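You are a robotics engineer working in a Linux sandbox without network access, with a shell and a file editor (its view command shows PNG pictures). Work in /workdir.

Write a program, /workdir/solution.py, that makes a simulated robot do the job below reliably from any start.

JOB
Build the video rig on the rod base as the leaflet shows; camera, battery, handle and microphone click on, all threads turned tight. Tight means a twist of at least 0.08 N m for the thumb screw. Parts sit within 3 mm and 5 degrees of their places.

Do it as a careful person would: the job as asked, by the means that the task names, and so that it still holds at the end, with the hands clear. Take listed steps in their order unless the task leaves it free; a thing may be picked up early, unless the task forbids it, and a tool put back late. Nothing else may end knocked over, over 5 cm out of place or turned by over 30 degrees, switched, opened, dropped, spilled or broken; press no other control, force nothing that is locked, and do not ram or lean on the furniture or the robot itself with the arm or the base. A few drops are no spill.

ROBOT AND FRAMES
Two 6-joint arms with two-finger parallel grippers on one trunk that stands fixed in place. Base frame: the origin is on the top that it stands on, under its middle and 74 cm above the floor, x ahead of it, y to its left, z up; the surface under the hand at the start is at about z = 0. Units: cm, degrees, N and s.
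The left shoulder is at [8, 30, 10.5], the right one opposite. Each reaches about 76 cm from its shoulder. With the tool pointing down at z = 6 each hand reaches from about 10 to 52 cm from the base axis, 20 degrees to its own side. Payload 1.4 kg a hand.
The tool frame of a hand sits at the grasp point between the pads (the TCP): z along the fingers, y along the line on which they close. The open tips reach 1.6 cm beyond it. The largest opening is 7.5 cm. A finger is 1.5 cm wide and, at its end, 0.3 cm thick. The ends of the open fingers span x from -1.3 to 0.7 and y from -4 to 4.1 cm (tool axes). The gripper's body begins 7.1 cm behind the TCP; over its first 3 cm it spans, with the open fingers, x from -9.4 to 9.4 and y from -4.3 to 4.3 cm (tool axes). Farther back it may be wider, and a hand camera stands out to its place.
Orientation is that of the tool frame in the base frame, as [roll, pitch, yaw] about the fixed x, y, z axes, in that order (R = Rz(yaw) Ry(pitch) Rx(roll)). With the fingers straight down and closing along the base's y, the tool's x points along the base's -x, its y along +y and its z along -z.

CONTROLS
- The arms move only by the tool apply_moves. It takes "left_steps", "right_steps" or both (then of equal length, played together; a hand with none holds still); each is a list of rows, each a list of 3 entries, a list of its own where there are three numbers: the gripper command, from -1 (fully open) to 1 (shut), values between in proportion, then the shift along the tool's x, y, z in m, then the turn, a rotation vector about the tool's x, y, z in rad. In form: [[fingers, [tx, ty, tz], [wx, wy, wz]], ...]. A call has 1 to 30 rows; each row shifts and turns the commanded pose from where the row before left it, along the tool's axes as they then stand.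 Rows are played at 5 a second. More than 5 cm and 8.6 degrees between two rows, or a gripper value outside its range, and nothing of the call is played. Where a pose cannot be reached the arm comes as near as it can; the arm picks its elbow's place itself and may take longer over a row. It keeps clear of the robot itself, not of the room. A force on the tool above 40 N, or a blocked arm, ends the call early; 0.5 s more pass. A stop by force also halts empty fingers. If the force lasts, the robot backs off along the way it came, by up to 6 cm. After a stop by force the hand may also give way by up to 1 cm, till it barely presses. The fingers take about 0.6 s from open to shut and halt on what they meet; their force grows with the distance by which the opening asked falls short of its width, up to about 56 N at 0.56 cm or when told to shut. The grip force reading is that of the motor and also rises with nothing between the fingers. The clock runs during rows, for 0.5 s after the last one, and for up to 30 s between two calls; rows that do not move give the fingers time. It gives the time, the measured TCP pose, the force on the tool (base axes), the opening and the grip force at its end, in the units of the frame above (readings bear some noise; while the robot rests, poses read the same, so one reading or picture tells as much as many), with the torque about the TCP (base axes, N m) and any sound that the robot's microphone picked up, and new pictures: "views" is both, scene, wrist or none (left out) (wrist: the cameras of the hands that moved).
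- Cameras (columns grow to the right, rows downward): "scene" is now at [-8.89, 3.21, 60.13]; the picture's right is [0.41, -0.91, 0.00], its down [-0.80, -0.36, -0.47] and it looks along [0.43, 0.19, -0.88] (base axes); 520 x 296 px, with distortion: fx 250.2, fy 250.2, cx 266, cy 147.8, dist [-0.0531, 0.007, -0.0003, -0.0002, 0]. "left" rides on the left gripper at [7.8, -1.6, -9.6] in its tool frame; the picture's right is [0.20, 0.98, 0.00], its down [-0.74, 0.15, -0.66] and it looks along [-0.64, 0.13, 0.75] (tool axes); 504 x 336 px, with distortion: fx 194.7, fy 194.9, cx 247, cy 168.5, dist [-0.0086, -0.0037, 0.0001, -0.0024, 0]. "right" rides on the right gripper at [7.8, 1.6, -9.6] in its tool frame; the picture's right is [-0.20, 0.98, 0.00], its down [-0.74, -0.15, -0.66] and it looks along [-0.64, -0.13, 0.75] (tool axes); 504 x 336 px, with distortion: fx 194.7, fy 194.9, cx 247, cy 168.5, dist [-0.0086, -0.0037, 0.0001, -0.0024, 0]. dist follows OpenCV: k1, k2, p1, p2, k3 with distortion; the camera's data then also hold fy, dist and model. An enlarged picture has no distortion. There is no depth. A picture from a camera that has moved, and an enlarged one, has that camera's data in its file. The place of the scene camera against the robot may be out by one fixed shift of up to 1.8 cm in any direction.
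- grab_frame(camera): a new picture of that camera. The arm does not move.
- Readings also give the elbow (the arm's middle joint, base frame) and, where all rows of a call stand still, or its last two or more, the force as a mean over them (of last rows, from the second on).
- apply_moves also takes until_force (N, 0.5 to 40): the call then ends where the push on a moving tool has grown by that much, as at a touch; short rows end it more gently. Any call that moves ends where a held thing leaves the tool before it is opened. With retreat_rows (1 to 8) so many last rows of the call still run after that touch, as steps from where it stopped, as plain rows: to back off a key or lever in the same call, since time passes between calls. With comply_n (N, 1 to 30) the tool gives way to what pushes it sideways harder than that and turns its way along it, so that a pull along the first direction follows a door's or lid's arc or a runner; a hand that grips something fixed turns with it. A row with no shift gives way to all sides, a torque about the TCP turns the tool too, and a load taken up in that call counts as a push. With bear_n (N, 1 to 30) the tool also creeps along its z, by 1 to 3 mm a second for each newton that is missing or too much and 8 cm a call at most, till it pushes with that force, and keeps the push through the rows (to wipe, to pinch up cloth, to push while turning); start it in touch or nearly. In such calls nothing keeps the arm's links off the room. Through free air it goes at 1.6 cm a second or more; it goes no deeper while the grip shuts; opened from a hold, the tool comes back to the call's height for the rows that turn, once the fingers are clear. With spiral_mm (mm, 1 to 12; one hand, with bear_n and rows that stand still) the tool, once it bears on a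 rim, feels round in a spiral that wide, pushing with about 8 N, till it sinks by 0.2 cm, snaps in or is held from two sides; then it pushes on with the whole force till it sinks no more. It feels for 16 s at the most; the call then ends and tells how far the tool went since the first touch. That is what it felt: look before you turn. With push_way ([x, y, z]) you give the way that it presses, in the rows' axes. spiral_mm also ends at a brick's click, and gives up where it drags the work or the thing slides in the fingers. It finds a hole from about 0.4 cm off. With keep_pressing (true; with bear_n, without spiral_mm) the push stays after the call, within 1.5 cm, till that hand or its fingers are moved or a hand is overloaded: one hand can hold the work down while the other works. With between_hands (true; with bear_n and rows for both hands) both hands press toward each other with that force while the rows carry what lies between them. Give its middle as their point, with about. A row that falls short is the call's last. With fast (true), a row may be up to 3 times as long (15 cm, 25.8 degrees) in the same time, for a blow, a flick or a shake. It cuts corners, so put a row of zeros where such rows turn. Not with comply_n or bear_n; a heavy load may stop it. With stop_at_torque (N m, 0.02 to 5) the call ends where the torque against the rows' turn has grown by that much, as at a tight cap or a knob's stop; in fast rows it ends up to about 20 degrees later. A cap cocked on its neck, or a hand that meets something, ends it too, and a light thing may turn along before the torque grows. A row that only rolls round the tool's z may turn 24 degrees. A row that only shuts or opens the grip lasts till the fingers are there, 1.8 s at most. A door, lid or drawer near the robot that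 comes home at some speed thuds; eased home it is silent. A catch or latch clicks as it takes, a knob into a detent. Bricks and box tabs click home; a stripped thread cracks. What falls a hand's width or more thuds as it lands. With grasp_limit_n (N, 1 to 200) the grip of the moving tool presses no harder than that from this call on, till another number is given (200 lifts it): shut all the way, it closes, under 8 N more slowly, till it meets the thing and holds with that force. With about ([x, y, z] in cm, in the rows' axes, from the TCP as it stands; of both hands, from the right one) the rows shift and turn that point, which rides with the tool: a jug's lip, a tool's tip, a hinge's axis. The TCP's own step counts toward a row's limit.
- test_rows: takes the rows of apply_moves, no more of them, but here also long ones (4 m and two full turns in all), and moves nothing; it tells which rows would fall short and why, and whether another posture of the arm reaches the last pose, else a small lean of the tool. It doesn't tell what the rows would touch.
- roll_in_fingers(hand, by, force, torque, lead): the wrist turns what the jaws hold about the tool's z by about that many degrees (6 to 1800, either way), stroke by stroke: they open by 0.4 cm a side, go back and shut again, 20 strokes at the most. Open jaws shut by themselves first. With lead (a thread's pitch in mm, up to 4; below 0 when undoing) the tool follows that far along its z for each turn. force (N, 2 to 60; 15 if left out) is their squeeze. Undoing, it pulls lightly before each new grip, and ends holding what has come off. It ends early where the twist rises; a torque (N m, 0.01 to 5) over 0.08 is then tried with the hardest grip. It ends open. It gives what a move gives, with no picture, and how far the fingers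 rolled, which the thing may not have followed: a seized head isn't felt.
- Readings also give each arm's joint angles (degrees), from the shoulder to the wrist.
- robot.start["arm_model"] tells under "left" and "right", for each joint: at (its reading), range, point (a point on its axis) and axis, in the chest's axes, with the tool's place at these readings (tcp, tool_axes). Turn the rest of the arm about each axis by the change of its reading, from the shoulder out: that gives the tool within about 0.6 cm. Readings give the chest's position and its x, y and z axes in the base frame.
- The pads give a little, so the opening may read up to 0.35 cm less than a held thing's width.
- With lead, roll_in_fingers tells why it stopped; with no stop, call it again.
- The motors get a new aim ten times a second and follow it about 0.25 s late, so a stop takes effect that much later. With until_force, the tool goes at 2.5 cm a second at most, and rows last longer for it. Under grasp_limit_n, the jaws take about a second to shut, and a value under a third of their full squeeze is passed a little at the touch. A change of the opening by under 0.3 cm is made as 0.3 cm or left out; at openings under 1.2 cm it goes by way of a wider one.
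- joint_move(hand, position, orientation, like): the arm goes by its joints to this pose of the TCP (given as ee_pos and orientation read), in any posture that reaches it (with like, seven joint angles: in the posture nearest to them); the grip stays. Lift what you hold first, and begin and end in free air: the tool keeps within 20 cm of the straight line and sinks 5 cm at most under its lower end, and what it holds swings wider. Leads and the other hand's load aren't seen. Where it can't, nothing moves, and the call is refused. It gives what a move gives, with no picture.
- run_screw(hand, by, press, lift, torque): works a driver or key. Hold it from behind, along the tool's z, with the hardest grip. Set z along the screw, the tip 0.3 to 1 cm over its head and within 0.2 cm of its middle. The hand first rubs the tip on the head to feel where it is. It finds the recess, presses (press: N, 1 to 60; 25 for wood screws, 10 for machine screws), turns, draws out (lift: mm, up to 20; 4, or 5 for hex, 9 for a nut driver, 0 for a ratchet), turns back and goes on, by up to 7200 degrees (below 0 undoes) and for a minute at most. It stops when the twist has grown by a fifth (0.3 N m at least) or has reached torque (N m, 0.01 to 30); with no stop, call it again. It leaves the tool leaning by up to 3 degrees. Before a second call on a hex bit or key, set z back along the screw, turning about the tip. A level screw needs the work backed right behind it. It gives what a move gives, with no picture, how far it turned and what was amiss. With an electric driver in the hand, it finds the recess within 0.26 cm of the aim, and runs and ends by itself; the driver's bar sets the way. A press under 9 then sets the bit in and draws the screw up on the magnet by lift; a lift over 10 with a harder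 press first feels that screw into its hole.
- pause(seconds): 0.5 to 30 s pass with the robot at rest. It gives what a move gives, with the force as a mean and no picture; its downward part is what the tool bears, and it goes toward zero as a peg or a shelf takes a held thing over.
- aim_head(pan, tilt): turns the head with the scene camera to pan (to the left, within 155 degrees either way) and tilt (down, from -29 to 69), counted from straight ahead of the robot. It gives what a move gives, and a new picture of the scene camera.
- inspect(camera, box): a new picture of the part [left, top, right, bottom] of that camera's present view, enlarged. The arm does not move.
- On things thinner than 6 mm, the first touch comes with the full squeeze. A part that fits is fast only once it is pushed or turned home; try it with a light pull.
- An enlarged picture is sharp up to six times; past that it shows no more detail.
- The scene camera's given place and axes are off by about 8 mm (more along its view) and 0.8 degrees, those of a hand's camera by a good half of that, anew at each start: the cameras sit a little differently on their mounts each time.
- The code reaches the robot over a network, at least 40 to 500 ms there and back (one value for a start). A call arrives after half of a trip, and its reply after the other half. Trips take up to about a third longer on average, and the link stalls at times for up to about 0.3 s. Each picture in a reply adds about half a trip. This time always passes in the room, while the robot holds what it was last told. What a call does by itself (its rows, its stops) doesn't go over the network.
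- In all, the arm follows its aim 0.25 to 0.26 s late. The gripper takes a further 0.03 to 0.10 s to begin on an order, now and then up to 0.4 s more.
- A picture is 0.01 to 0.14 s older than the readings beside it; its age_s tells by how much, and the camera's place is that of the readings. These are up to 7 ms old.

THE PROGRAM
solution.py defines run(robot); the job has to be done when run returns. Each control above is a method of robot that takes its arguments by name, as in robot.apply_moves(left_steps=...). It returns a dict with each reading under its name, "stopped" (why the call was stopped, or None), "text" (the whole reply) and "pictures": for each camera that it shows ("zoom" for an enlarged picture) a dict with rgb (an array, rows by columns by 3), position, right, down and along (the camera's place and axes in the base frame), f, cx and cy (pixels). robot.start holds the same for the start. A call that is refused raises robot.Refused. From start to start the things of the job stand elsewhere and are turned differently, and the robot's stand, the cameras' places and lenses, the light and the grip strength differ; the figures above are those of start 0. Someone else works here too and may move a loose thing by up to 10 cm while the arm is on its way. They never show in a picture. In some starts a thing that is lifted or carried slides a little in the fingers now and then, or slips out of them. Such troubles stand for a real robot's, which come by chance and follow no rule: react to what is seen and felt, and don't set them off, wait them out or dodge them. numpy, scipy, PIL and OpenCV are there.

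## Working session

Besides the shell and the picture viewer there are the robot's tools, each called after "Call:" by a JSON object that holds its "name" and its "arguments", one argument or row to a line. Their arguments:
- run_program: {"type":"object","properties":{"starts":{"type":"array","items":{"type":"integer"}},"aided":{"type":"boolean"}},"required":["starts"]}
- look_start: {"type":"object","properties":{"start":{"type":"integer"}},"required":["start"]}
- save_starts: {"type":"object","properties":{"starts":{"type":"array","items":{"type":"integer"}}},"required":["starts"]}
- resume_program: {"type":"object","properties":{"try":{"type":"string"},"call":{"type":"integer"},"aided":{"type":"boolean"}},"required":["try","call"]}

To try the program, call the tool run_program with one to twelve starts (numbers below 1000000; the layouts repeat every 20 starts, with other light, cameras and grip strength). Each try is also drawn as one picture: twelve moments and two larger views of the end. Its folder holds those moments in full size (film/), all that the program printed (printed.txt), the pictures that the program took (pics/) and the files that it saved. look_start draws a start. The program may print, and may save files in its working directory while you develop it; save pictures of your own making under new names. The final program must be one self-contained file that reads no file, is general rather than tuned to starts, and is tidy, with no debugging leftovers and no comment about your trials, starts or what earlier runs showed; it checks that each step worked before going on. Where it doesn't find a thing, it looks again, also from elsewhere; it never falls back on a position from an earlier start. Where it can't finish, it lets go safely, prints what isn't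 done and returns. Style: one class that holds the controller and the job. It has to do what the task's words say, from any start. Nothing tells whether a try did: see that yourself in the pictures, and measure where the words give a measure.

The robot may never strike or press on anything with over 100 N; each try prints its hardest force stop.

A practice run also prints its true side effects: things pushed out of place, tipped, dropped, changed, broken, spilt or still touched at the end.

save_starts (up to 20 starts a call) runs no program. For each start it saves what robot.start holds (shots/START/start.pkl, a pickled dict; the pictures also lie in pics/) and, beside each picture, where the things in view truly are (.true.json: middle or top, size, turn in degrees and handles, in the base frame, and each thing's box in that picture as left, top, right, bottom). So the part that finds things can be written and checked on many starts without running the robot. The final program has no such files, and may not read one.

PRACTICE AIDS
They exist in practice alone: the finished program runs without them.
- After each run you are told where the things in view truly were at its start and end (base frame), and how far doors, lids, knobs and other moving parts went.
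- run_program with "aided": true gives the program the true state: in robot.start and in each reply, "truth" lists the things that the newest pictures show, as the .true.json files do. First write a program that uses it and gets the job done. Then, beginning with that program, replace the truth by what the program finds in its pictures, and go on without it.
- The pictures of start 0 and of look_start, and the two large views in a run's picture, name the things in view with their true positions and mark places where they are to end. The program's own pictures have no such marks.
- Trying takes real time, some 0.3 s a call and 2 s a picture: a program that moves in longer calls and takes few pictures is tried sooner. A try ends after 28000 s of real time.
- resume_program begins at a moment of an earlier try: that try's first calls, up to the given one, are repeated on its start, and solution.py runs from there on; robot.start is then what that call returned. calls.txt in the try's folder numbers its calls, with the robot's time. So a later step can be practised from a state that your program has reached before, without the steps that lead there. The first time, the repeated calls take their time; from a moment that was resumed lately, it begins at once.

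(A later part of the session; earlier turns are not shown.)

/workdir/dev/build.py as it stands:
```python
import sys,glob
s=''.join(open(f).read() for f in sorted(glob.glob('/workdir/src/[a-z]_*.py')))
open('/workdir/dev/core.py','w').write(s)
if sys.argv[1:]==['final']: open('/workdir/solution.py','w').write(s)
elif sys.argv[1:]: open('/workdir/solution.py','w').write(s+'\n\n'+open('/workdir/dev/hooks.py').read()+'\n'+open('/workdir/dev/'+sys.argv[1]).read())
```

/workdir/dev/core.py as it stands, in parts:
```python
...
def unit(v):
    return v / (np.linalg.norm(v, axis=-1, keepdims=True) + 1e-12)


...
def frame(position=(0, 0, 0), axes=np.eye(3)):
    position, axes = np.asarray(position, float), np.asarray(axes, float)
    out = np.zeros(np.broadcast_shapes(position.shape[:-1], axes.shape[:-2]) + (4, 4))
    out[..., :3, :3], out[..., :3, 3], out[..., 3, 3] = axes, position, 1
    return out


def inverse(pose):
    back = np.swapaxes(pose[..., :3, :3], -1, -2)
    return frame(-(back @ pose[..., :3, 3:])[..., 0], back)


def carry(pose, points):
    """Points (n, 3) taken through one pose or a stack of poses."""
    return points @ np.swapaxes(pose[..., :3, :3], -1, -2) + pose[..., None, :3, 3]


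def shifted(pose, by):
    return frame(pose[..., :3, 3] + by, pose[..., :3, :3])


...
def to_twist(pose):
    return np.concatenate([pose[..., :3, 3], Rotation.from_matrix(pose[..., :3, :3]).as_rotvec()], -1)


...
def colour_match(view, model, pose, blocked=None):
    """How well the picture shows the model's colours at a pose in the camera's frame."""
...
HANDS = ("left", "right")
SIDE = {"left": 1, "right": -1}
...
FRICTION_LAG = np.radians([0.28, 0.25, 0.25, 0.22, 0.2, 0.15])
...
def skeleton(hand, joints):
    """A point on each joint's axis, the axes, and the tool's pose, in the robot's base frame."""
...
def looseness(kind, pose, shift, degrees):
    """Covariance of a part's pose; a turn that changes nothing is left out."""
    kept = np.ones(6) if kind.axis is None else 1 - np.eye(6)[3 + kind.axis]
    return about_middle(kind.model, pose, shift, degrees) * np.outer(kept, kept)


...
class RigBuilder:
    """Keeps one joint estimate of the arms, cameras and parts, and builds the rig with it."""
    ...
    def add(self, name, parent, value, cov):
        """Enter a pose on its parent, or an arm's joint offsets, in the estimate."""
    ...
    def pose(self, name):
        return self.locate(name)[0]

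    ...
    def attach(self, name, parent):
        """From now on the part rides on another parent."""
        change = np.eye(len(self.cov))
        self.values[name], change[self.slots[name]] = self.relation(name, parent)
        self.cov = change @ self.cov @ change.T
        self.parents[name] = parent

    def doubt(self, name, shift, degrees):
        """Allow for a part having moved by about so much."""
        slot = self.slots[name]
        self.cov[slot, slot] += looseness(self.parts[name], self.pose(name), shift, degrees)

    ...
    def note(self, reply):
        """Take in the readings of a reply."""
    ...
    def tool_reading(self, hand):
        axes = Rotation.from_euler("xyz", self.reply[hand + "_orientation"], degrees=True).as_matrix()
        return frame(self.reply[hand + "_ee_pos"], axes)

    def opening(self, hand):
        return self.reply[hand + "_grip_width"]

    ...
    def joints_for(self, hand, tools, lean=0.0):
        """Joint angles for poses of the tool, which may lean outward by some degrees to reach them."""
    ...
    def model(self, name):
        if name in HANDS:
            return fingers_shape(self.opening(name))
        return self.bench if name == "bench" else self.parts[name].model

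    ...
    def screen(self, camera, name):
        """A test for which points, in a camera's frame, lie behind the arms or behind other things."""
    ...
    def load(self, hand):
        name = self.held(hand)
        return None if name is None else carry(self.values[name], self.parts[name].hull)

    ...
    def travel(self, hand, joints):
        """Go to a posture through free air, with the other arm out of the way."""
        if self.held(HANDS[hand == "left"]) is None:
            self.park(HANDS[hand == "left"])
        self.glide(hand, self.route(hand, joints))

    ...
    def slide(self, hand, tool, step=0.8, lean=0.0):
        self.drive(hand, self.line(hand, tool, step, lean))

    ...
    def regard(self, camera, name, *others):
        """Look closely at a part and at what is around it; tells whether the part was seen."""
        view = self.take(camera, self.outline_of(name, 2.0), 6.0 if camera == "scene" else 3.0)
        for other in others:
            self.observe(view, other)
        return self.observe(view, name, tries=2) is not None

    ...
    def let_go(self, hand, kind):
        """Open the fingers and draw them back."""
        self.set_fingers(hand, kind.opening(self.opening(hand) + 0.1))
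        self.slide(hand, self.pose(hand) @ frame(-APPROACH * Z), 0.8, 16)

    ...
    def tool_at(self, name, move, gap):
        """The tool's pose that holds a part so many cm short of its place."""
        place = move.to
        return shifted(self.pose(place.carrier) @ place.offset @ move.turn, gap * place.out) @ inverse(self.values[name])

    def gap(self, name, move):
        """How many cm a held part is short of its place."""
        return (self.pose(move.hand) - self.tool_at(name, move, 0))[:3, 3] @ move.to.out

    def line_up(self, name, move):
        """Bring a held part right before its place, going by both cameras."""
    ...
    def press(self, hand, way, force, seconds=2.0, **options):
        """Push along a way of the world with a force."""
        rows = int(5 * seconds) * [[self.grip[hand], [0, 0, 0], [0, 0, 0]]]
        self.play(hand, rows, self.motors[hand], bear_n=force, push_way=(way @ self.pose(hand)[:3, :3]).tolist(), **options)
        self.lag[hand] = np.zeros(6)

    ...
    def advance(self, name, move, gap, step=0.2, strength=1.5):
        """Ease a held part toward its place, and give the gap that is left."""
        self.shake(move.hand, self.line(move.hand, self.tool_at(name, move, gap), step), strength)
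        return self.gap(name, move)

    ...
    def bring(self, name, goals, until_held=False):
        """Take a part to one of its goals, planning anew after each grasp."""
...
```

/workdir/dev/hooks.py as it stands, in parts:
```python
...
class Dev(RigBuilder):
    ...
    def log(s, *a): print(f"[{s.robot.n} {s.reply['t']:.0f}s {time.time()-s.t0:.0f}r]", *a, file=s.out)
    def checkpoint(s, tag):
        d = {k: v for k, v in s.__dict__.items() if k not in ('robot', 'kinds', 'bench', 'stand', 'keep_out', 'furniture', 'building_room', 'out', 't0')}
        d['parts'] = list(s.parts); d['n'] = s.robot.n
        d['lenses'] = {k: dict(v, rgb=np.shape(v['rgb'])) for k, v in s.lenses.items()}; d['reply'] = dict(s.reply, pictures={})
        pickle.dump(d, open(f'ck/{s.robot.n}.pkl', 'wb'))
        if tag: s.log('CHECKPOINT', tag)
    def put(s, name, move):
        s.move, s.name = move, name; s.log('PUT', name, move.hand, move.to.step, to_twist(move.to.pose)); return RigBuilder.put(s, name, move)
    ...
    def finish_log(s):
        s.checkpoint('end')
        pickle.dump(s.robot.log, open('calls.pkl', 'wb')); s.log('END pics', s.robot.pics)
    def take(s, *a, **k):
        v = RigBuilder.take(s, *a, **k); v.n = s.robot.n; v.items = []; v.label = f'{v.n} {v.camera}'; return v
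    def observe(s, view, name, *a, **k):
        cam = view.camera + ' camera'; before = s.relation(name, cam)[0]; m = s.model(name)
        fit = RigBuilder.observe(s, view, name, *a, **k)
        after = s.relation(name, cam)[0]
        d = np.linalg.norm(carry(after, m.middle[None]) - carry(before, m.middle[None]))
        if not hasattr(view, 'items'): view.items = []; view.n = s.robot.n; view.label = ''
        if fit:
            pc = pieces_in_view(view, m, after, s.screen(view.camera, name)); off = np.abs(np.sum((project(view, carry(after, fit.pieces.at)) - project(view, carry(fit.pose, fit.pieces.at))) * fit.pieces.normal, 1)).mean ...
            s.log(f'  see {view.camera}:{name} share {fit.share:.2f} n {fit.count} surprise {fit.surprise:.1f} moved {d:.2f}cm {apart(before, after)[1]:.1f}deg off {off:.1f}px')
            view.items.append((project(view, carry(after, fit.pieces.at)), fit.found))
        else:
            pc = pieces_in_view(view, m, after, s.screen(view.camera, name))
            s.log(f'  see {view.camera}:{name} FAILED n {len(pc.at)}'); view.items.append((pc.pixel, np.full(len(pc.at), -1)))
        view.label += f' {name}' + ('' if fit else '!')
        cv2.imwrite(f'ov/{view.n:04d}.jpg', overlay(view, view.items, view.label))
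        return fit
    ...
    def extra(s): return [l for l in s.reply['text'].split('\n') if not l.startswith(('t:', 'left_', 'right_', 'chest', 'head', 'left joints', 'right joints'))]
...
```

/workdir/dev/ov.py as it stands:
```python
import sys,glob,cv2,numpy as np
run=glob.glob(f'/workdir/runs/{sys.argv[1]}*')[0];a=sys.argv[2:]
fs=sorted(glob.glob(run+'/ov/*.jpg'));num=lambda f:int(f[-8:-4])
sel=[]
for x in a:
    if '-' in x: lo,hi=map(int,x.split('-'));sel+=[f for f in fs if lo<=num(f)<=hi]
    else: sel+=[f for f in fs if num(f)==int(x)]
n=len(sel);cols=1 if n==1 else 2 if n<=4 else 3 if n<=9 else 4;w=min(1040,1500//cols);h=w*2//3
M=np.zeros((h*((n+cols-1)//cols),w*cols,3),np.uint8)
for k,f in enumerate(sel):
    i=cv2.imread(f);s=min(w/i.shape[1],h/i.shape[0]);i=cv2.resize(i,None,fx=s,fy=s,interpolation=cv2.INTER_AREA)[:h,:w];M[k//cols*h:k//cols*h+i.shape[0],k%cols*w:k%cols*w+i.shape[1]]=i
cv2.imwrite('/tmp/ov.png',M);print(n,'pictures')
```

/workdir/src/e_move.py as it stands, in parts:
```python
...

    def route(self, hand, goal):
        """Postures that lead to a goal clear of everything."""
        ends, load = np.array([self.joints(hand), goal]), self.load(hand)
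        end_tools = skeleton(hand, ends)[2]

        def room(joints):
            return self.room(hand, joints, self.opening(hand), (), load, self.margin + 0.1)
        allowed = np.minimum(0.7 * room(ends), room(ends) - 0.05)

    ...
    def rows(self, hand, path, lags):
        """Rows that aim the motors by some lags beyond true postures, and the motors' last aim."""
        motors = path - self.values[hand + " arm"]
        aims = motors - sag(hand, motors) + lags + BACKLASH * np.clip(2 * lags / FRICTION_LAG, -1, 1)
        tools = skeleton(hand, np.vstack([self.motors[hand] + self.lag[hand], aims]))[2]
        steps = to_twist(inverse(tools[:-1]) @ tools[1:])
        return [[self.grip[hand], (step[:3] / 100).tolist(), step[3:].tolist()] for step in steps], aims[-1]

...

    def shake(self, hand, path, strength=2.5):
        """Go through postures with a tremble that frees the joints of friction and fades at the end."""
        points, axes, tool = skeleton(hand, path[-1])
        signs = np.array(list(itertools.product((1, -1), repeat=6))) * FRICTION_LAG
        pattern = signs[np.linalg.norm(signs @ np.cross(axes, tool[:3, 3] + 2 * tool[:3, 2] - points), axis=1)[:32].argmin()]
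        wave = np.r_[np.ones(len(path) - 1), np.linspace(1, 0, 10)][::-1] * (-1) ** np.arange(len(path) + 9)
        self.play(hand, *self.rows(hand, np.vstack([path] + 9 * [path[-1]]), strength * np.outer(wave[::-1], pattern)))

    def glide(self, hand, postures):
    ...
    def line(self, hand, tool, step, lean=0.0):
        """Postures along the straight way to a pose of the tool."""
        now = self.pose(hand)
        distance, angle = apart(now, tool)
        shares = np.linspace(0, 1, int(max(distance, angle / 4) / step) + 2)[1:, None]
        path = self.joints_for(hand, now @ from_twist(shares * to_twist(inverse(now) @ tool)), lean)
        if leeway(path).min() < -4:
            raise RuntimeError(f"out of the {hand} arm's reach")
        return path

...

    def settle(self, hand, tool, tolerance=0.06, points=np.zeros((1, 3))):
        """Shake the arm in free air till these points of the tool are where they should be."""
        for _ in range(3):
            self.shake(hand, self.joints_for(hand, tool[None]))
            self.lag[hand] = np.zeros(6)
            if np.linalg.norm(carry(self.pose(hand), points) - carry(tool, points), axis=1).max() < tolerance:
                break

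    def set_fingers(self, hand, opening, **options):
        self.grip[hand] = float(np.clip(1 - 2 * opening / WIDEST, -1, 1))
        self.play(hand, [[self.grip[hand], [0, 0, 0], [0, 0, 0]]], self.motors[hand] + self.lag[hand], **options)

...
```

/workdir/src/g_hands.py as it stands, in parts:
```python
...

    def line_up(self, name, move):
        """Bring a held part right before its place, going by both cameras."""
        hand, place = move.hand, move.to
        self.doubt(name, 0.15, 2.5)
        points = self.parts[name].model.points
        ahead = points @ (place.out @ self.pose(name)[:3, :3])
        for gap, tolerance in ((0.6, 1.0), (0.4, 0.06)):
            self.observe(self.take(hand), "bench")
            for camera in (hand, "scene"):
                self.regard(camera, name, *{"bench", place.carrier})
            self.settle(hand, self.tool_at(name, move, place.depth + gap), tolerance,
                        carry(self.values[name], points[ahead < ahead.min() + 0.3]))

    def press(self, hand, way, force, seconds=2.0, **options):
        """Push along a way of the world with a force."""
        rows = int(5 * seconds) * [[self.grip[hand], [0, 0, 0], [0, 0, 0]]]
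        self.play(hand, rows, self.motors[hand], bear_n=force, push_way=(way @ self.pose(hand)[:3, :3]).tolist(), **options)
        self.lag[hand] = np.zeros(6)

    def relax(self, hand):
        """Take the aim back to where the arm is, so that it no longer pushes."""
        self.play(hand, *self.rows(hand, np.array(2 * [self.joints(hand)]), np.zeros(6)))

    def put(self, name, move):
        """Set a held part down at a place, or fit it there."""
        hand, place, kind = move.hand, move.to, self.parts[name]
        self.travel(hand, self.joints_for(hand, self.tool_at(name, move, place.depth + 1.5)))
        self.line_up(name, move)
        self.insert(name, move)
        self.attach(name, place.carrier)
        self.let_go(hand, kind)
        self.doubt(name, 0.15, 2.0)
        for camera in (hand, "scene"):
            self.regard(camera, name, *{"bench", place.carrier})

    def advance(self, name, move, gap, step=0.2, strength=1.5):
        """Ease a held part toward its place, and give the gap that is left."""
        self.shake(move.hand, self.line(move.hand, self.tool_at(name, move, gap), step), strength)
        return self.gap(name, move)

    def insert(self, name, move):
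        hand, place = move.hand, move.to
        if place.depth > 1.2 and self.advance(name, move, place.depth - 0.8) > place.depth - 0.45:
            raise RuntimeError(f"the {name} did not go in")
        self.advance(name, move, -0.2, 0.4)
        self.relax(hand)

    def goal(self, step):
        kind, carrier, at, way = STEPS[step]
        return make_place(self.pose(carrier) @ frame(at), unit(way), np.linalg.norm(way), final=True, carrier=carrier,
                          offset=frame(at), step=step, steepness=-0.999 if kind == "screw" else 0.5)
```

```bash
cd /workdir; python3 dev/ov.py 028 112 116 118 126 127 131 133 143 147 148 156 163
```

```text
12 pictures
```

View /tmp/ov.png

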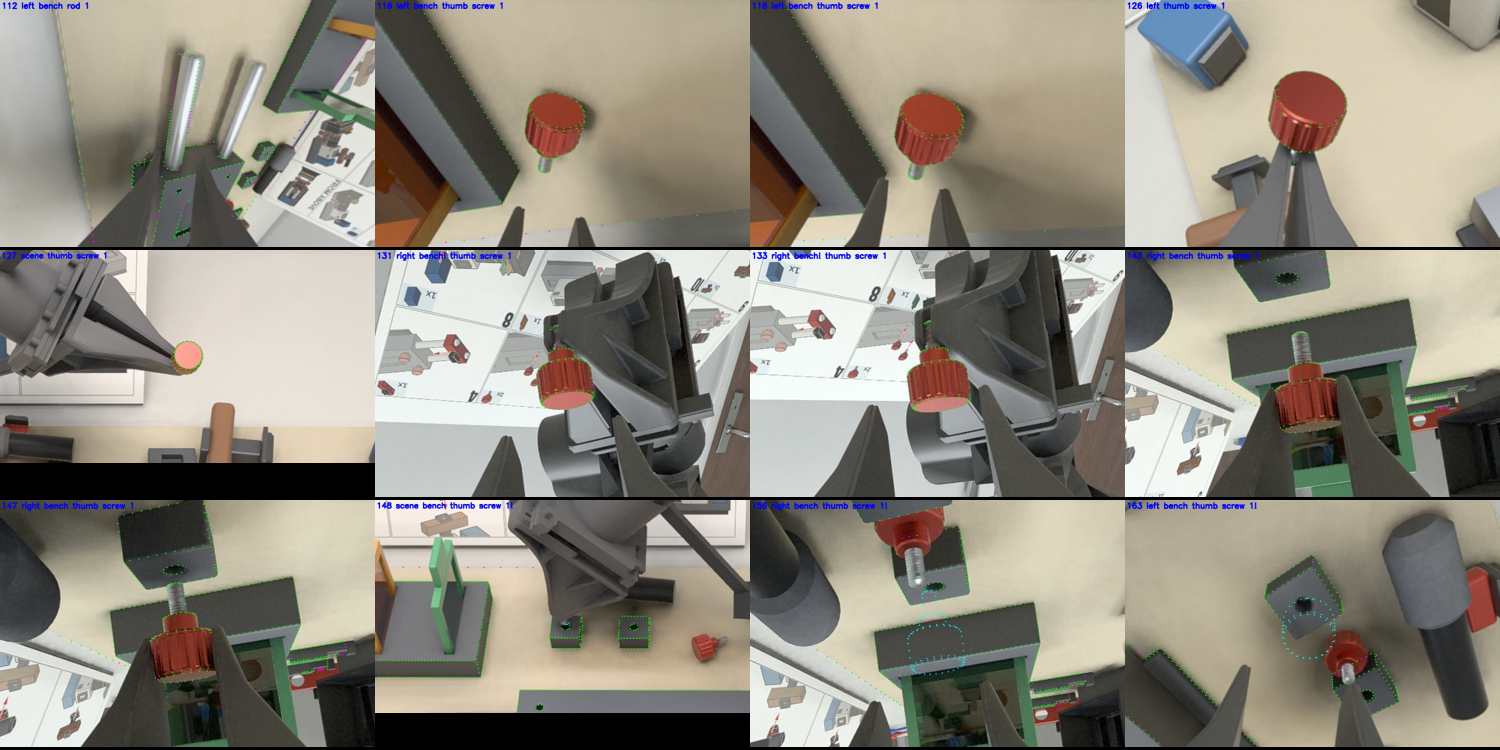

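```bash
cd /workdir; cat > dev/x3.py <<'E'
def run(robot):
    j=Dev(robot,'/workdir/runs/028_start4/ck/152.pkl');m,name=j.move,j.name;h=m.hand
    try:
        j.log(j.gap(name,m),j.gap(name,m)-m.to.depth)
        j.press(h,-Z,6,1.0,spiral_mm=4);j.log(j.gap(name,m),(j.pose(h)-j.tool_at(name,m,0))[:3,3])
        j.doubt(name,.1,3);j.regard(h,name,'bench');j.log(to_twist(j.pose(name)))
        j.attach(name,'bench');j.let_go(h,j.parts[name]);j.doubt(name,.1,3);j.regard(h,name,'bench');j.regard('scene',name,'bench');j.log(to_twist(j.pose(name)))
        goal=j.goal('far thumb screw')
        m=j.bring(name,[goal],True);j.checkpoint('screw held')
        j.travel(m.hand, j.joints_for(m.hand, j.tool_at(name, m, goal.depth + 1.5)))
        j.line_up(name,m);j.move=m;j.name=name;j.checkpoint('screw lined')
        j.advance(name,m,goal.depth-.5)
    finally: j.finish_log()
E
python3 dev/build.py x3.py
```

```text
(no output)
```

Call:
{"name": "resume_program", "arguments": {
  "try": "028_start4",
  "call": 152
}}

```text
start 4: the program crashed; ended at 415 s after 12 calls; force stops 0; side effects: none; picture: runs/029_start4/film.png
truly, at the start (base frame, cm): rig rod middle [30.8, 23.0, 1.5], turned -28.0 degrees; rig rod middle [45.2, 46.9, 1.5], turned -52.0 degrees; lens support middle [32.6, 50.3, 2.8], turned -83.0 degrees; matte box hood middle [29.8, 38.0, 6.1], turned 159.0 degrees; orange filter slide middle [43.0, 22.8, 5.8], turned -90.0 degrees; green filter slide middle [43.0, 17.2, 5.8], turned -90.0 degrees; thumb screw middle [41.5, -3.2, 1.8], turned -156.0 degrees; thumb screw middle [45.6, 27.6, 1.8], turned -127.0 degrees; box camera middle [22.2, -22.0, 3.6], turned 15.0 degrees; block battery middle [46.1, -29.0, 2.8], turned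 169.0 degrees; top handle middle [46.7, -13.8, 2.1], turned 172.0 degrees; rig microphone middle [48.2, 4.2, 2.0], turned -97.0 degrees; white lead middle [42.0, -38.0, 0.3]; green lead middle [42.0, -41.5, 0.3]; yellow lead middle [42.0, -45.0, 0.3]; white plug middle [25.0, -38.0, 0.6], turned -90.0 degrees
truly, at the end (base frame, cm): rig rod middle [33.0, 12.6, 3.0], turned -90.0 degrees; rig rod middle [27.0, 12.7, 3.0], turned -90.0 degrees; lens support middle [32.6, 50.3, 2.8], turned -83.0 degrees; matte box hood middle [29.8, 38.0, 6.1], turned 159.0 degrees; orange filter slide middle [43.0, 22.8, 5.8], turned -90.0 degrees; green filter slide middle [43.0, 17.2, 5.8], turned -90.0 degrees; thumb screw middle [41.5, -3.2, 1.8], turned -156.0 degrees; thumb screw middle [42.3, 5.2, 2.2], turned -142.0 degrees; box camera middle [22.2, -22.0, 3.6], turned 16.0 degrees; block battery middle [46.1, -29.0, 2.8], turned 170.0 degrees; top handle middle [46.7, -13.8, 2.1], turned 172.0 degrees; rig microphone middle [48.2, 4.2, 2.0], turned -97.0 degrees; video rig work board middle [35.5, 8.5, 1.5], turned -90.0 degrees; rod base middle [30.0, 2.0, 2.8], turned -90.0 degrees; video rig leaflet middle [63.5, 14.7, 13.3], turned -90.0 degrees
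Traceback (most recent call last):
  File "solution.py", line 1818, in run
    m=j.bring(name,[goal],True);j.checkpoint('screw held')
  File "solution.py", line 1700, in bring
    self.pick(name, moves[0])
    ~~~~~~~~~^^^^^^^^^^^^^^^^
  File "solution.py", line 1758, in pick
    s.move, s.name = move, name; s.log('PICK', name, move.hand, 'w', move.width, 'grasp', move.grasp[:3, 3], move.grasp[:3, 2]); return RigBuilder.pick(s, name, move)
                                                                                                                                        ~~~~~~~~~~~~~~~^^^^^^^^^^^^^^^
  File "solution.py", line 1591, in pick
    raise RuntimeError(f"the {name} is not where it was")
RuntimeError: the thumb screw 1 is not where it was
```

```bash
cd /workdir; cat runs/029_start4/log.txt | cut -c1-260 | grep -v "bench share"
```

```text
[152 362s 2r] 1.0838502920212196 0.08385029202121963
[153 382s 35r]   play right 5 {'bear_n': 6, 'push_way': [0.72, 0.01, 0.69], 'spiral_mm': 4} lag [ 1.1   3.55 -9.85 12.43  2.75  0.05] F [2.7, 1.4, 8.1] w 1.76 ['the right tool went since the first touch: [0.02, 0.0, -0.09]']
[153 382s 35r] 0.823408369537872 [ 0.19 -0.04  0.82]
[154 382s 36r]   see right:thumb screw 1 share 1.04 n 71 surprise 0.1 moved 0.01cm 0.7deg off 0.0px
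[154 382s 36r] [13.27  6.73  3.55  0.14  0.04 -1.55]
[155 383s 38r]   play right 1 {} lag [-0.11 -1.43 -1.44 -1.12 -2.15  0.11] F [0.1, -1.0, 3.9] w 2.96 []
[157 385s 42r]   see right:thumb screw 1 share 0.71 n 86 surprise 1.1 moved 0.09cm 2.3deg off 0.1px
[158 385s 43r]   see scene:thumb screw 1 FAILED n 79
[158 385s 43r] [13.34  6.76  3.58  0.11  0.07 -1.55]
[158 385s 44r] PLAN thumb screw 1 1.5s 6>l0:1.5
[158 385s 44r] PICK thumb screw 1 left w 1.9 grasp [0.   0.   1.85] [ 0.  0. -1.]
[159 388s 48r]   play left 1 {} lag [ 0.3  -0.26 -0.14 -0.32 -0.1  -0.02] F [0.0, -0.2, -0.5] w 3.0 []
[159 388s 49r]   route right 3 nodes 0.9s to [-120.   25.   65.   55.    0.    0.]
[161 402s 58r]   route left 3 nodes 0.5s to [-38.  39.  62.  82.  -5.  96.]
[164 415s 65r]   see left:thumb screw 1 FAILED n 71
[164 415s 65r] CHECKPOINT end
[164 415s 65r] END pics 4
```

```bash
cd /workdir; python3 dev/ov.py 029 154 157 158 164; python3 - <<'E'
import json,glob
for s in range(20):
    seen={}
    for f in glob.glob(f'/workdir/shots/{s}/pics/*.true.json'):
        d=json.load(open(f))
        for t in (d if isinstance(d,list) else d.get('things',d)):
            if 'screw' in t['name']: seen[tuple(t['centre'])]=t.get('tilt')
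    print(s,seen)
E
```

```text
4 pictures
0 {(35.2, 31.6, 1.8): 90, (45.5, 19.2, 1.7): 90}
1 {(50.2, -0.8, 1.8): 92, (50.4, 21.0, 1.8): 90}
2 {(50.7, 4.2, 1.8): 90, (36.9, 25.9, 1.8): 90}
3 {(46.4, 19.4, 1.8): 90, (51.1, -5.5, 1.3): 105}
4 {(41.5, -3.2, 1.8): 90, (45.6, 27.6, 1.8): 90}
5 {(48.0, 20.9, 1.8): 90, (39.3, 8.7, 1.8): 90}
6 {(40.0, 3.0, 1.8): 90, (48.2, -22.5, 1.8): 90}
7 {(55.5, -1.6, 0.9): 90, (50.1, -14.5, 1.8): 92}
8 {(38.7, -20.9, 1.8): 90, (37.7, 2.1, 1.8): 90}
9 {(49.8, -4.6, 1.8): 90, (37.8, 18.3, 1.8): 90}
10 {(49.4, 0.9, 1.8): 90, (49.7, -14.5, 1.8): 90}
11 {(39.2, -6.0, 1.8): 90, (40.9, -3.3, 1.8): 90}
12 {(39.5, -8.4, 1.8): 90, (42.3, -1.0, 1.8): 90}
13 {(44.0, 0.8, 1.7): 90, (36.0, 23.3, 1.8): 90}
14 {(50.1, -20.3, 1.8): 90}
15 {(42.0, 22.2, 1.8): 90, (46.2, -4.5, 1.8): 90}
16 {(46.3, 4.3, 1.8): 90, (50.1, 15.5, 1.8): 90}
17 {(47.9, -14.3, 2.0): 103, (45.7, 7.0, 1.8): 90}
18 {(40.1, -10.7, 1.8): 90, (49.8, -10.2, 1.8): 90}
19 {(49.9, 8.5, 1.8): 91, (39.5, 12.2, 1.8): 90}
```

View /tmp/ov.png

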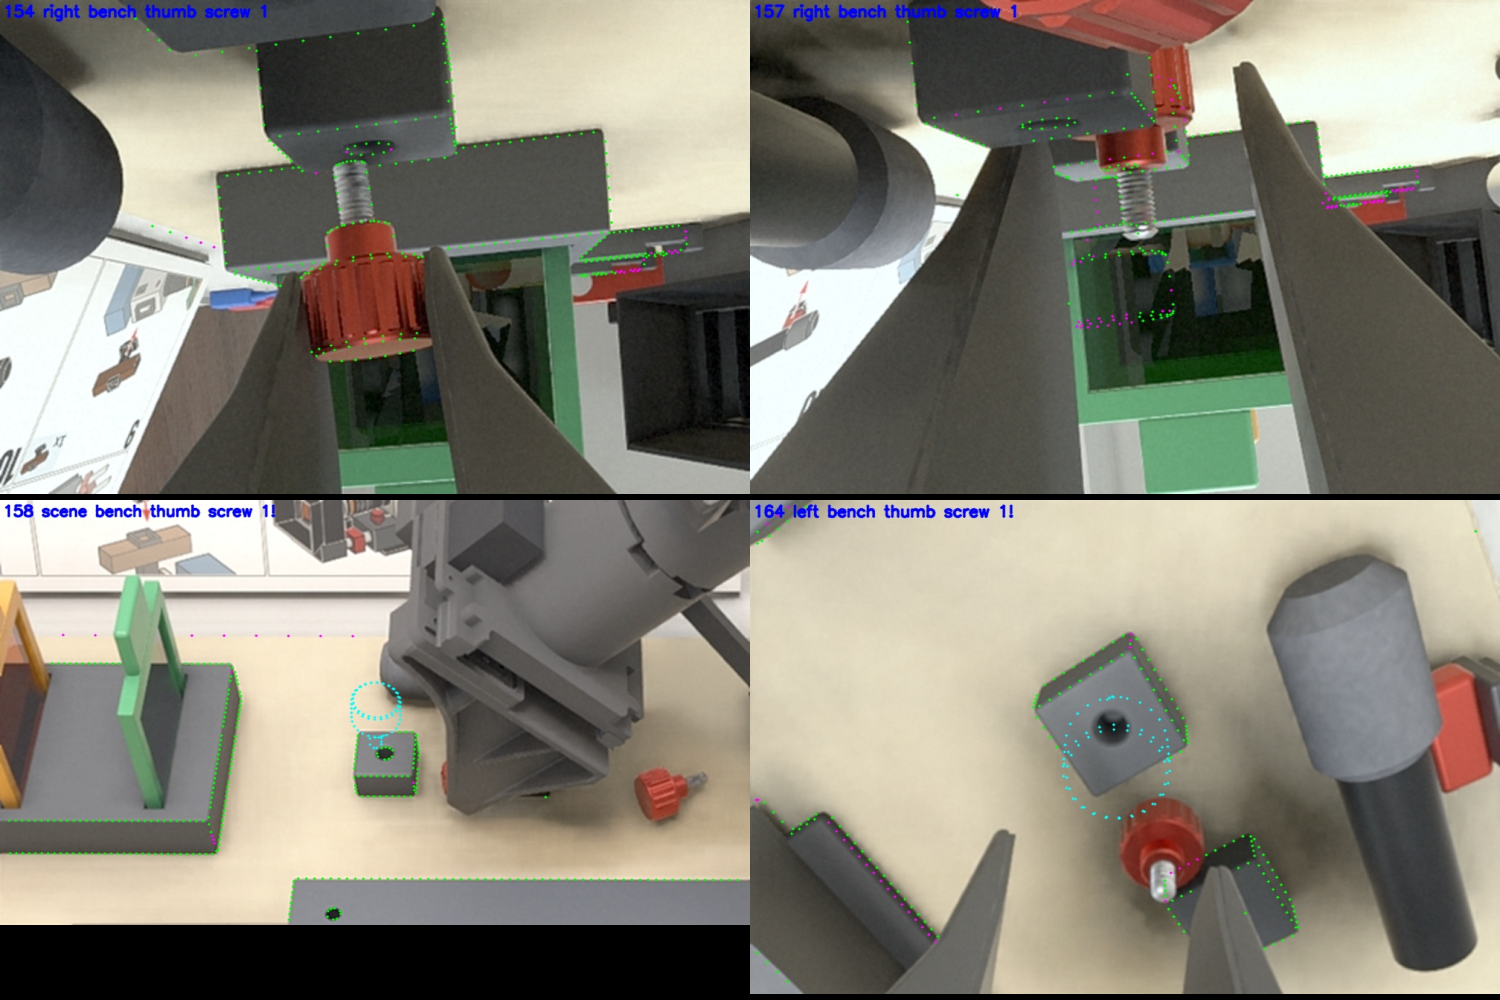

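```bash
cd /workdir; cat > dev/x4.py <<'E'
def run(robot):
    j=Dev(robot,'/workdir/runs/028_start4/ck/151.pkl');m,name=j.move,j.name;h=m.hand;rng=np.random.default_rng(1)
    try:
        j.slide(h,shifted(j.pose(h),1.5*Z))
        q0=j.motors[h].copy();cmd=q0+j.lag[h]
        def go(aims):
            nonlocal cmd
            T=skeleton(h,np.vstack([cmd,aims]))[2];st=to_twist(inverse(T[:-1])@T[1:]);cmd=aims[-1]
            j.note(j.robot.apply_moves(right_steps=[[j.grip[h],(s[:3]/100).tolist(),s[3:].tolist()] for s in st]))
            return np.r_[np.degrees(j.motors[h]-cmd),(j.tool_reading(h)-skeleton(h,cmd)[2])[:3,3]]
        points, axes, tool = skeleton(h, q0)
        signs = np.array(list(itertools.product((1, -1), repeat=6))) * FRICTION_LAG
        pat = signs[np.linalg.norm(signs @ np.cross(axes, tool[:3, 3] + 2 * tool[:3, 2] - points), axis=1)[:32].argmin()];j.log(np.degrees(pat))
        W=lambda a,n,end=0:np.r_[np.linspace(a,end,n)*(-1)**np.arange(n)[::-1],0]
        for label,wave in (('10 x2.5',W(2.5,10)),('10 x3.5',W(3.5,10)),('20 x3',W(3,20)),('14 x3 to .7',W(3,14,.7)),('slow 10 x2.2',np.repeat(W(2.2,10,.4),2))):
            E=[]
            for t in range(7):
                q=q0+np.radians(.3)*rng.standard_normal(6)
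                E.append(go(q+wave[:,None]*pat))
            E=np.array(E);j.log(label,'mean',E.mean(0),'sd',E.std(0))
    finally: j.finish_log()
E
python3 dev/build.py x4.py
```

```text
(no output)
```

Call:
{"name": "resume_program", "arguments": {
  "try": "028_start4",
  "call": 151
}}

```text
start 4: the program ran to its end; ended at 496 s after 36 calls; force stops 0; side effects: rig screw1 is still touched; picture: runs/030_start4/film.png
truly, at the start (base frame, cm): rig rod middle [30.8, 23.0, 1.5], turned -28.0 degrees; rig rod middle [45.2, 46.9, 1.5], turned -52.0 degrees; lens support middle [32.6, 50.3, 2.8], turned -83.0 degrees; matte box hood middle [29.8, 38.0, 6.1], turned 159.0 degrees; orange filter slide middle [43.0, 22.8, 5.8], turned -90.0 degrees; green filter slide middle [43.0, 17.2, 5.8], turned -90.0 degrees; thumb screw middle [41.5, -3.2, 1.8], turned -156.0 degrees; thumb screw middle [45.6, 27.6, 1.8], turned -127.0 degrees; box camera middle [22.2, -22.0, 3.6], turned 15.0 degrees; block battery middle [46.1, -29.0, 2.8], turned 169.0 degrees; top handle middle [46.7, -13.8, 2.1], turned 172.0 degrees; rig microphone middle [48.2, 4.2, 2.0], turned -97.0 degrees; white lead middle [42.0, -38.0, 0.3]; green lead middle [42.0, -41.5, 0.3]; yellow lead middle [42.0, -45.0, 0.3]; white plug middle [25.0, -38.0, 0.6], turned -90.0 degrees
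truly, at the end (base frame, cm): rig rod middle [33.0, 12.6, 3.0], turned -90.0 degrees; rig rod middle [27.0, 12.7, 3.0], turned -90.0 degrees; lens support middle [32.6, 50.3, 2.8], turned -83.0 degrees; matte box hood middle [29.8, 38.0, 6.1], turned 159.0 degrees; orange filter slide middle [43.0, 22.8, 5.8], turned -90.0 degrees; green filter slide middle [43.0, 17.2, 5.8], turned -90.0 degrees; thumb screw middle [41.5, -3.2, 1.8], turned -156.0 degrees; thumb screw middle [43.0, 8.7, 5.7], turned 80.0 degrees; box camera middle [22.1, -22.0, 3.6], turned 16.0 degrees; top handle middle [46.7, -13.8, 2.1], turned 172.0 degrees; rig microphone middle [48.2, 4.2, 2.0], turned -97.0 degrees; video rig work board middle [35.5, 8.5, 1.5], turned -90.0 degrees; rod base middle [30.0, 2.0, 2.8], turned -90.0 degrees; video rig leaflet middle [63.5, 14.7, 13.3], turned -90.0 degrees
```

```bash
cd /workdir; cat runs/030_start4/log.txt | cut -c1-260 | grep -v "bench share"
```

```text
[152 363s 6r] [ 0.28 -0.25  0.25 -0.22  0.2  -0.15]
[159 382s 26r] 10 x2.5 mean [ 0.04 -0.23 -0.13  0.25  0.08  0.06 -0.03 -0.    0.22] sd [0.04 0.07 0.12 0.18 0.07 0.03 0.03 0.02 0.08]
[166 402s 45r] 10 x3.5 mean [ 0.09 -0.27 -0.21  0.26  0.12  0.08 -0.03  0.05  0.31] sd [0.02 0.04 0.26 0.23 0.07 0.11 0.03 0.02 0.1 ]
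[173 435s 79r] 20 x3 mean [ 0.1  -0.16 -0.49  0.48  0.11  0.11 -0.03  0.07  0.33] sd [0.07 0.04 0.13 0.18 0.11 0.06 0.04 0.03 0.06]
[180 461s 105r] 14 x3 to .7 mean [ 0.2  -0.07 -0.51  0.39  0.22  0.21 -0.04  0.14  0.28] sd [0.05 0.08 0.21 0.26 0.06 0.08 0.05 0.04 0.07]
[187 496s 139r] slow 10 x2.2 mean [ 0.25 -0.22 -0.25  0.27  0.27  0.25 -0.11  0.14  0.29] sd [0.04 0.1  0.16 0.16 0.07 0.09 0.03 0.03 0.12]
[187 496s 139r] CHECKPOINT end
[187 496s 139r] END pics 0
```

```bash
cd /workdir; python3 - <<'E'
p='src/e_move.py';s=open(p).read()
s=s.replace('''        wave = np.r_[np.ones(len(path) - 1), np.linspace(1, 0, 10)][::-1] * (-1) ** np.arange(len(path) + 9)
        self.play(hand, *self.rows(hand, np.vstack([path] + 9 * [path[-1]]), strength * np.outer(wave[::-1], pattern)))
''','''        path = np.vstack([path] + fading * [path[-1]])
        left = np.arange(len(path))[::-1]
        lags = strength * np.outer(np.minimum(left / fading, 1) * (-1) ** left, pattern)
        for piece in np.array_split(np.arange(len(path)), -(-len(path) // 30)):
            self.play(hand, *self.rows(hand, path[piece], lags[piece]))
''').replace("def shake(self, hand, path, strength=2.5):","def shake(self, hand, path, strength=2.5, fading=9):")
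s=s.replace('''        shares = np.linspace(0, 1, int(max(distance, angle / 4) / step) + 2)[1:, None]
''','''        shares = np.sin(np.linspace(0, np.pi / 2, int(1.5 * max(distance, angle / 4) / step) + 3)[1:, None])
''')
a=s.index("    def settle(self");b=s.index("    def set_fingers(")
s=s[:a]+'''    def settle(self, hand, tool, tolerance, points=np.zeros((1, 3)), loose=np.zeros(3)):
        """Shake the arm in free air till these points of the tool are in place, less exactly along one way."""
        for _ in range(3):
            self.shake(hand, self.joints_for(hand, tool[None]))
            self.lag[hand] = np.zeros(6)
            errors = carry(self.pose(hand), points) - carry(tool, points)
            if np.linalg.norm(errors - 0.7 * np.outer(errors @ loose, loose), axis=1).max() < tolerance:
                break

'''+s[b:]
open(p,'w').write(s)
p='src/g_hands.py';s=open(p).read()
a=s.index("    def line_up(self");b=s.index("    def press(")
s=s[:a]+'''    def review(self, name, move):
        """Look at a part and its place with both cameras; tells whether the part was seen."""
        around = {"bench", move.to.carrier}
        self.observe(self.take(move.hand), "bench")
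        return any([self.regard(camera, name, *around) for camera in (move.hand, "scene")])

    def line_up(self, name, move, gap, tolerance, aside=np.zeros(3)):
        """Bring the front of a held part right before its opening."""
        points = self.parts[name].model.points
        ahead = points @ (move.to.out @ self.pose(name)[:3, :3])
        self.settle(move.hand, shifted(self.tool_at(name, move, move.to.depth + gap), aside), tolerance,
                    carry(self.values[name], points[ahead < ahead.min() + 0.3]), move.to.out)

    def enter(self, name, move):
        """Ease the front of a held part into its opening; where it catches, look again and try beside that."""
        hand, place = move.hand, move.to
        first = unit(np.cross(place.out, X))
        for radius, angle in zip((0, 0, 0) + 6 * (0.13,), np.radians(np.arange(9) * 120 + np.arange(9) // 6 * 60)):
            aside = radius * (np.cos(angle) * first + np.sin(angle) * np.cross(place.out, first))
            self.line_up(name, move, 0.35, 0.06, aside)
            if self.advance(name, move, place.depth - 0.65, 0.2, aside) < place.depth - 0.3:
                return
            self.relax(hand)
            self.doubt(name, 0.05, 1.5)
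            self.review(name, move)
            self.slide(hand, self.tool_at(name, move, place.depth + 0.5), 0.4)
        raise RuntimeError(f"the {name} did not go in")

'''+s[b:]
a=s.index("    def put(self");b=s.index("    def goal(")
s=s[:a]+'''    def put(self, name, move):
        """Set a held part down at a place, or fit it there."""
        self.present(name, move)
        if move.to.depth:
            self.enter(name, move)
        self.advance(name, move, -0.6 if move.to.depth else -0.15, 0.5)
        self.leave(name, move)

    def present(self, name, move):
        hand, place = move.hand, move.to
        self.travel(hand, self.joints_for(hand, self.tool_at(name, move, place.depth + 1.5)))
        self.doubt(name, 0.15, 2.5)
        self.review(name, move)
        self.line_up(name, move, 0.7, 1.0)
        self.review(name, move)

    def leave(self, name, move):
        """Let go of a part at its place and see where it has come to rest."""
        hand, place, kind = move.hand, move.to, self.parts[name]
        self.relax(hand)
        pose = shifted(place.offset @ move.turn, self.gap(name, move) * place.out)
        play = (0.04 + 0.2 * np.abs(place.out), 0.7) if place.depth > 2 else (0.15, 2.5)
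        self.add(name, place.carrier, pose, looseness(kind, pose, *play))
        self.let_go(hand, kind)
        if not self.review(name, move):
            raise RuntimeError(f"the {name} did not stay where it was put")

    def advance(self, name, move, gap, step, aside=np.zeros(3)):
        """Ease a held part toward its place, and give the gap that is left."""
        self.shake(move.hand, self.line(move.hand, shifted(self.tool_at(name, move, gap), aside), step), 1.4, 5)
        return self.gap(name, move)

'''+s[b:]
open(p,'w').write(s)
p='dev/hooks.py';s=open(p).read()
a=s.index("    def settle(");b=s.index("    def route(")
s=s[:a]+'''    def settle(s, hand, tool, tolerance, points=np.zeros((1, 3)), *a):
        n = s.robot.n; RigBuilder.settle(s, hand, tool, tolerance, points, *a); e = carry(s.pose(hand), points) - carry(tool, points)
        s.log(f'  settle in {s.robot.n-n}', e.mean(0), f'{np.linalg.norm(e, axis=1).max():.2f}')
'''+s[b:]
s=s.replace('''v.label = f'{v.n} {v.camera}'; return v''','''v.label = f'{v.n} {v.camera}'
        if v.camera in HANDS:
            d = np.linalg.norm(v.given[:3, 3] - (s.tool_reading(v.camera) @ frame((7.8, -1.6 * SIDE[v.camera], -9.6)))[:3, 3])
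            if d > .09: s.log(f'  STILL MOVING {d:.2f}')
        return v''')
s=s.replace('''off {off:.1f}px')''','''off {off:.1f}px' + (f' colour {colour_match(view, m, fit.pose, s.screen(view.camera, name)):.2f}' if name in s.parts else ''))''')
open(p,'w').write(s)
E
cat > dev/x3.py <<'E'
def run(robot):
    j=Dev(robot,'/workdir/runs/028_start4/ck/151.pkl');m,name=j.move,j.name;h=m.hand
    try:
        j.enter(name,m);j.advance(name,m,-.6,.5);j.leave(name,m);j.log(to_twist(j.pose(name)))
        goal=j.goal('far thumb screw')
        m=j.bring(name,[goal],True);j.checkpoint('screw held');j.move=m;j.name=name
        j.present(name,m);j.line_up(name,m,.35,.06);j.checkpoint('screw lined')
        j.advance(name,m,goal.depth-.65,.2);j.doubt(name,.1,2);j.review(name,m);j.log(to_twist(j.pose(name)))
    finally: j.finish_log()
E
python3 dev/build.py x3.py
```

```text
(no output)
```

Call:
{"name": "resume_program", "arguments": {
  "try": "028_start4",
  "call": 151
}}

```text
start 4: the program ran to its end; ended at 444 s after 40 calls; force stops 0; side effects: rig screw1 is still touched; picture: runs/031_start4/film.png
truly, at the start (base frame, cm): rig rod middle [30.8, 23.0, 1.5], turned -28.0 degrees; rig rod middle [45.2, 46.9, 1.5], turned -52.0 degrees; lens support middle [32.6, 50.3, 2.8], turned -83.0 degrees; matte box hood middle [29.8, 38.0, 6.1], turned 159.0 degrees; orange filter slide middle [43.0, 22.8, 5.8], turned -90.0 degrees; green filter slide middle [43.0, 17.2, 5.8], turned -90.0 degrees; thumb screw middle [41.5, -3.2, 1.8], turned -156.0 degrees; thumb screw middle [45.6, 27.6, 1.8], turned -127.0 degrees; box camera middle [22.2, -22.0, 3.6], turned 15.0 degrees; block battery middle [46.1, -29.0, 2.8], turned 169.0 degrees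; top handle middle [46.7, -13.8, 2.1], turned 172.0 degrees; rig microphone middle [48.2, 4.2, 2.0], turned -97.0 degrees; white lead middle [42.0, -38.0, 0.3]; green lead middle [42.0, -41.5, 0.3]; yellow lead middle [42.0, -45.0, 0.3]; white plug middle [25.0, -38.0, 0.6], turned -90.0 degrees
truly, at the end (base frame, cm): rig rod middle [33.0, 12.6, 3.0], turned -90.0 degrees; rig rod middle [26.9, 12.7, 3.0], turned -90.0 degrees; matte box hood middle [29.8, 38.0, 6.1], turned 159.0 degrees; orange filter slide middle [43.0, 22.8, 5.8], turned -90.0 degrees; green filter slide middle [43.0, 17.2, 5.8], turned -90.0 degrees; thumb screw middle [41.5, -3.2, 1.8], turned -156.0 degrees; thumb screw middle [33.0, 9.4, 5.7], turned 80.0 degrees; box camera middle [22.1, -22.0, 3.6], turned 16.0 degrees; block battery middle [46.1, -29.0, 2.8], turned 170.0 degrees; top handle middle [46.7, -13.8, 2.1], turned 172.0 degrees; rig microphone middle [48.2, 4.2, 2.0], turned -97.0 degrees; video rig work board middle [35.5, 8.5, 1.5], turned -90.0 degrees; rod base middle [30.0, 2.0, 2.8], turned -90.0 degrees; video rig leaflet middle [63.5, 14.7, 13.3], turned -90.0 degrees
```

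```bash
cd /workdir; cat runs/031_start4/log.txt | cut -c1-260 | grep -v "bench share"
```

```text
[154 370s 12r]   settle in 3 [-0.   -0.04 -0.01] 0.05
[155 373s 16r]   advance to 0.35 got 0.47 lag [ 0.05  0.19  0.04 -0.34 -0.09  0.19] F [-0.6, -1.1, 0.4] side [ 0.03 -0.14  0.  ] [-0.12 -0.08 -0.02]
[156 376s 20r]   advance to -0.60 got 0.06 lag [ 0.16  0.67  0.22 -0.58  0.37 -0.1 ] F [0.6, 0.4, 1.3] side [ 0.08 -0.14  0.  ] [ 0.44  0.04 -0.17]
[158 378s 23r]   play right 1 {} lag [ 0.07 -0.03  0.06 -0.09  0.07  0.09] F [-0.3, 0.6, -0.3] w 2.96 []
[160 380s 24r]   STILL MOVING 0.12
[161 380s 25r]   STILL MOVING 0.12
[161 380s 25r]   see right:thumb screw 1 share 1.03 n 83 surprise 0.6 moved 0.12cm 0.3deg off 0.0px colour 0.90
[162 380s 26r]   see scene:thumb screw 1 share 1.00 n 74 surprise 2.9 moved 0.15cm 0.2deg off 0.1px colour 0.94
[162 380s 26r] [13.09  6.56  2.55  0.    0.01 -1.57]
[162 380s 27r] PLAN thumb screw 1 1.1s 0>l0:1.1
[162 380s 27r] PICK thumb screw 1 left w 1.9 grasp [0.   0.   1.85] [ 0.  0. -1.]
[163 383s 28r]   play left 1 {} lag [ 0.3  -0.26 -0.15 -0.31 -0.1   0.03] F [-0.1, 0.4, -1.4] w 3.0 []
[163 383s 28r]   route right 3 nodes 0.1s to [-120.   25.   65.   55.    0.    0.]
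[165 396s 36r]   route left 3 nodes 1.5s to [-36.  36.  68.  77.   0. 100.]
[168 410s 44r]   see left:thumb screw 1 share 0.95 n 67 surprise 1.7 moved 0.14cm 0.5deg off 0.0px colour 0.94
[170 413s 46r]   see left:thumb screw 1 share 0.99 n 67 surprise 0.4 moved 0.05cm 0.7deg off 0.0px colour 0.94
[174 422s 52r]   settle in 3 [-0.02  0.01 -0.08] 0.09
[175 424s 53r]   play left 1 {} lag [ 0.01 -0.    0.01 -0.   -0.    0.01] F [-0.3, 1.0, 0.4] w 1.76 []
[176 426s 56r] PLAN thumb screw 1 0.2s 1>l0:0.2
[176 426s 56r] CHECKPOINT screw held
[176 426s 56r]   route left 2 nodes 0.1s to [-45.  15.  96.  70.   1.  91.]
[179 428s 60r]   see left:thumb screw 1 share 0.97 n 51 surprise 0.0 moved 0.02cm 0.1deg off 0.0px colour 0.88
[180 428s 60r]   see scene:thumb screw 1 FAILED n 0
[181 431s 63r]   settle in 1 [-0.06  0.08 -0.03] 0.10
[183 431s 64r]   see left:thumb screw 1 share 0.98 n 51 surprise 0.0 moved 0.01cm 0.1deg off 0.0px colour 0.87
[184 431s 65r]   see scene:thumb screw 1 FAILED n 0
[187 440s 72r]   settle in 3 [ 0.06  0.01 -0.02] 0.06
[187 440s 72r] CHECKPOINT screw lined
[188 443s 78r]   advance to 0.35 got 0.59 lag [ 0.05  0.3   0.12 -0.24  0.25 -0.02] F [0.1, 0.5, 0.3] side [-0.    0.02  0.  ] [ 0.05 -0.3  -0.12]
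[190 443s 79r]   see left:thumb screw 1 share 0.96 n 40 surprise 0.2 moved 0.02cm 0.7deg off 0.0px colour 0.89
[191 443s 80r]   see scene:thumb screw 1 FAILED n 0
[191 443s 80r] [ 3.04  7.46  5.72  0.02 -0.   -1.57]
[191 443s 80r] CHECKPOINT end
[191 443s 80r] END pics 14
```

```bash
cd /workdir; cat > dev/x3.py <<'E'
def run(robot):
    j=Dev(robot,'/workdir/runs/031_start4/ck/191.pkl');m,name=j.move,j.name;h=m.hand
    try:
        j.log([l for l in j.reply['text'].split('\n') if 'allow' in l])
        for k in range(3):
            r=j.note(j.robot.roll_in_fingers(hand=h,by=1080,force=15,torque=0.12,lead=0.8));j.lag[h]=np.zeros(6)
            j.log(j.extra(),r['stopped'],[k for k in r if not k.startswith(('left_','right_'))],j.gap(name,m),to_twist(inverse(j.tool_at(name,m,0))@j.pose(h)),r[h+'_grip_width'],r[h+'_contact_force'],r[h+'_wrist_torque'])
            j.checkpoint('')
            t=j.robot.grab_frame(camera=h);j.log([(x['centre'],x['yaw'],x['tilt']) for x in t.get('truth',[]) if 'screw' in x['name']])
            if r['stopped']: break
    finally: j.finish_log()
E
python3 dev/build.py x3.py
```

```text
(no output)
```

Call:
{"name": "resume_program", "arguments": {
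  "try": "031_start4",
  "call": 191,
  "aided": true
}}

```text
start 4: the program ran to its end; ended at 669 s after 6 calls; force stops 0; side effects: none; picture: runs/032_start4/film.png
truly, at the start (base frame, cm): rig rod middle [30.8, 23.0, 1.5], turned -28.0 degrees; rig rod middle [45.2, 46.9, 1.5], turned -52.0 degrees; lens support middle [32.6, 50.3, 2.8], turned -83.0 degrees; matte box hood middle [29.8, 38.0, 6.1], turned 159.0 degrees; orange filter slide middle [43.0, 22.8, 5.8], turned -90.0 degrees; green filter slide middle [43.0, 17.2, 5.8], turned -90.0 degrees; thumb screw middle [41.5, -3.2, 1.8], turned -156.0 degrees; thumb screw middle [45.6, 27.6, 1.8], turned -127.0 degrees; box camera middle [22.2, -22.0, 3.6], turned 15.0 degrees; block battery middle [46.1, -29.0, 2.8], turned 169.0 degrees; top handle middle [46.7, -13.8, 2.1], turned 172.0 degrees; rig microphone middle [48.2, 4.2, 2.0], turned -97.0 degrees; white lead middle [42.0, -38.0, 0.3]; green lead middle [42.0, -41.5, 0.3]; yellow lead middle [42.0, -45.0, 0.3]; white plug middle [25.0, -38.0, 0.6], turned -90.0 degrees
truly, at the end (base frame, cm): rig rod middle [33.0, 12.6, 3.0], turned -90.0 degrees; rig rod middle [26.9, 12.7, 3.0], turned -89.0 degrees; matte box hood middle [29.8, 38.0, 6.1], turned 159.0 degrees; orange filter slide middle [43.0, 22.8, 5.8], turned -90.0 degrees; green filter slide middle [43.0, 17.2, 5.8], turned -90.0 degrees; thumb screw middle [41.5, -3.2, 1.8], turned -156.0 degrees; thumb screw middle [33.0, 9.4, 5.5], turned -171.0 degrees; box camera middle [22.2, -22.0, 3.6], turned 15.0 degrees; block battery middle [46.1, -29.0, 2.8], turned 170.0 degrees; top handle middle [46.7, -13.8, 2.1], turned 172.0 degrees; rig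 microphone middle [48.2, 4.2, 2.0], turned -97.0 degrees; video rig work board middle [35.5, 8.5, 1.5], turned -90.0 degrees; rod base middle [30.0, 2.0, 2.8], turned -90.0 degrees; video rig leaflet middle [63.5, 14.7, 13.3], turned -90.0 degrees
```

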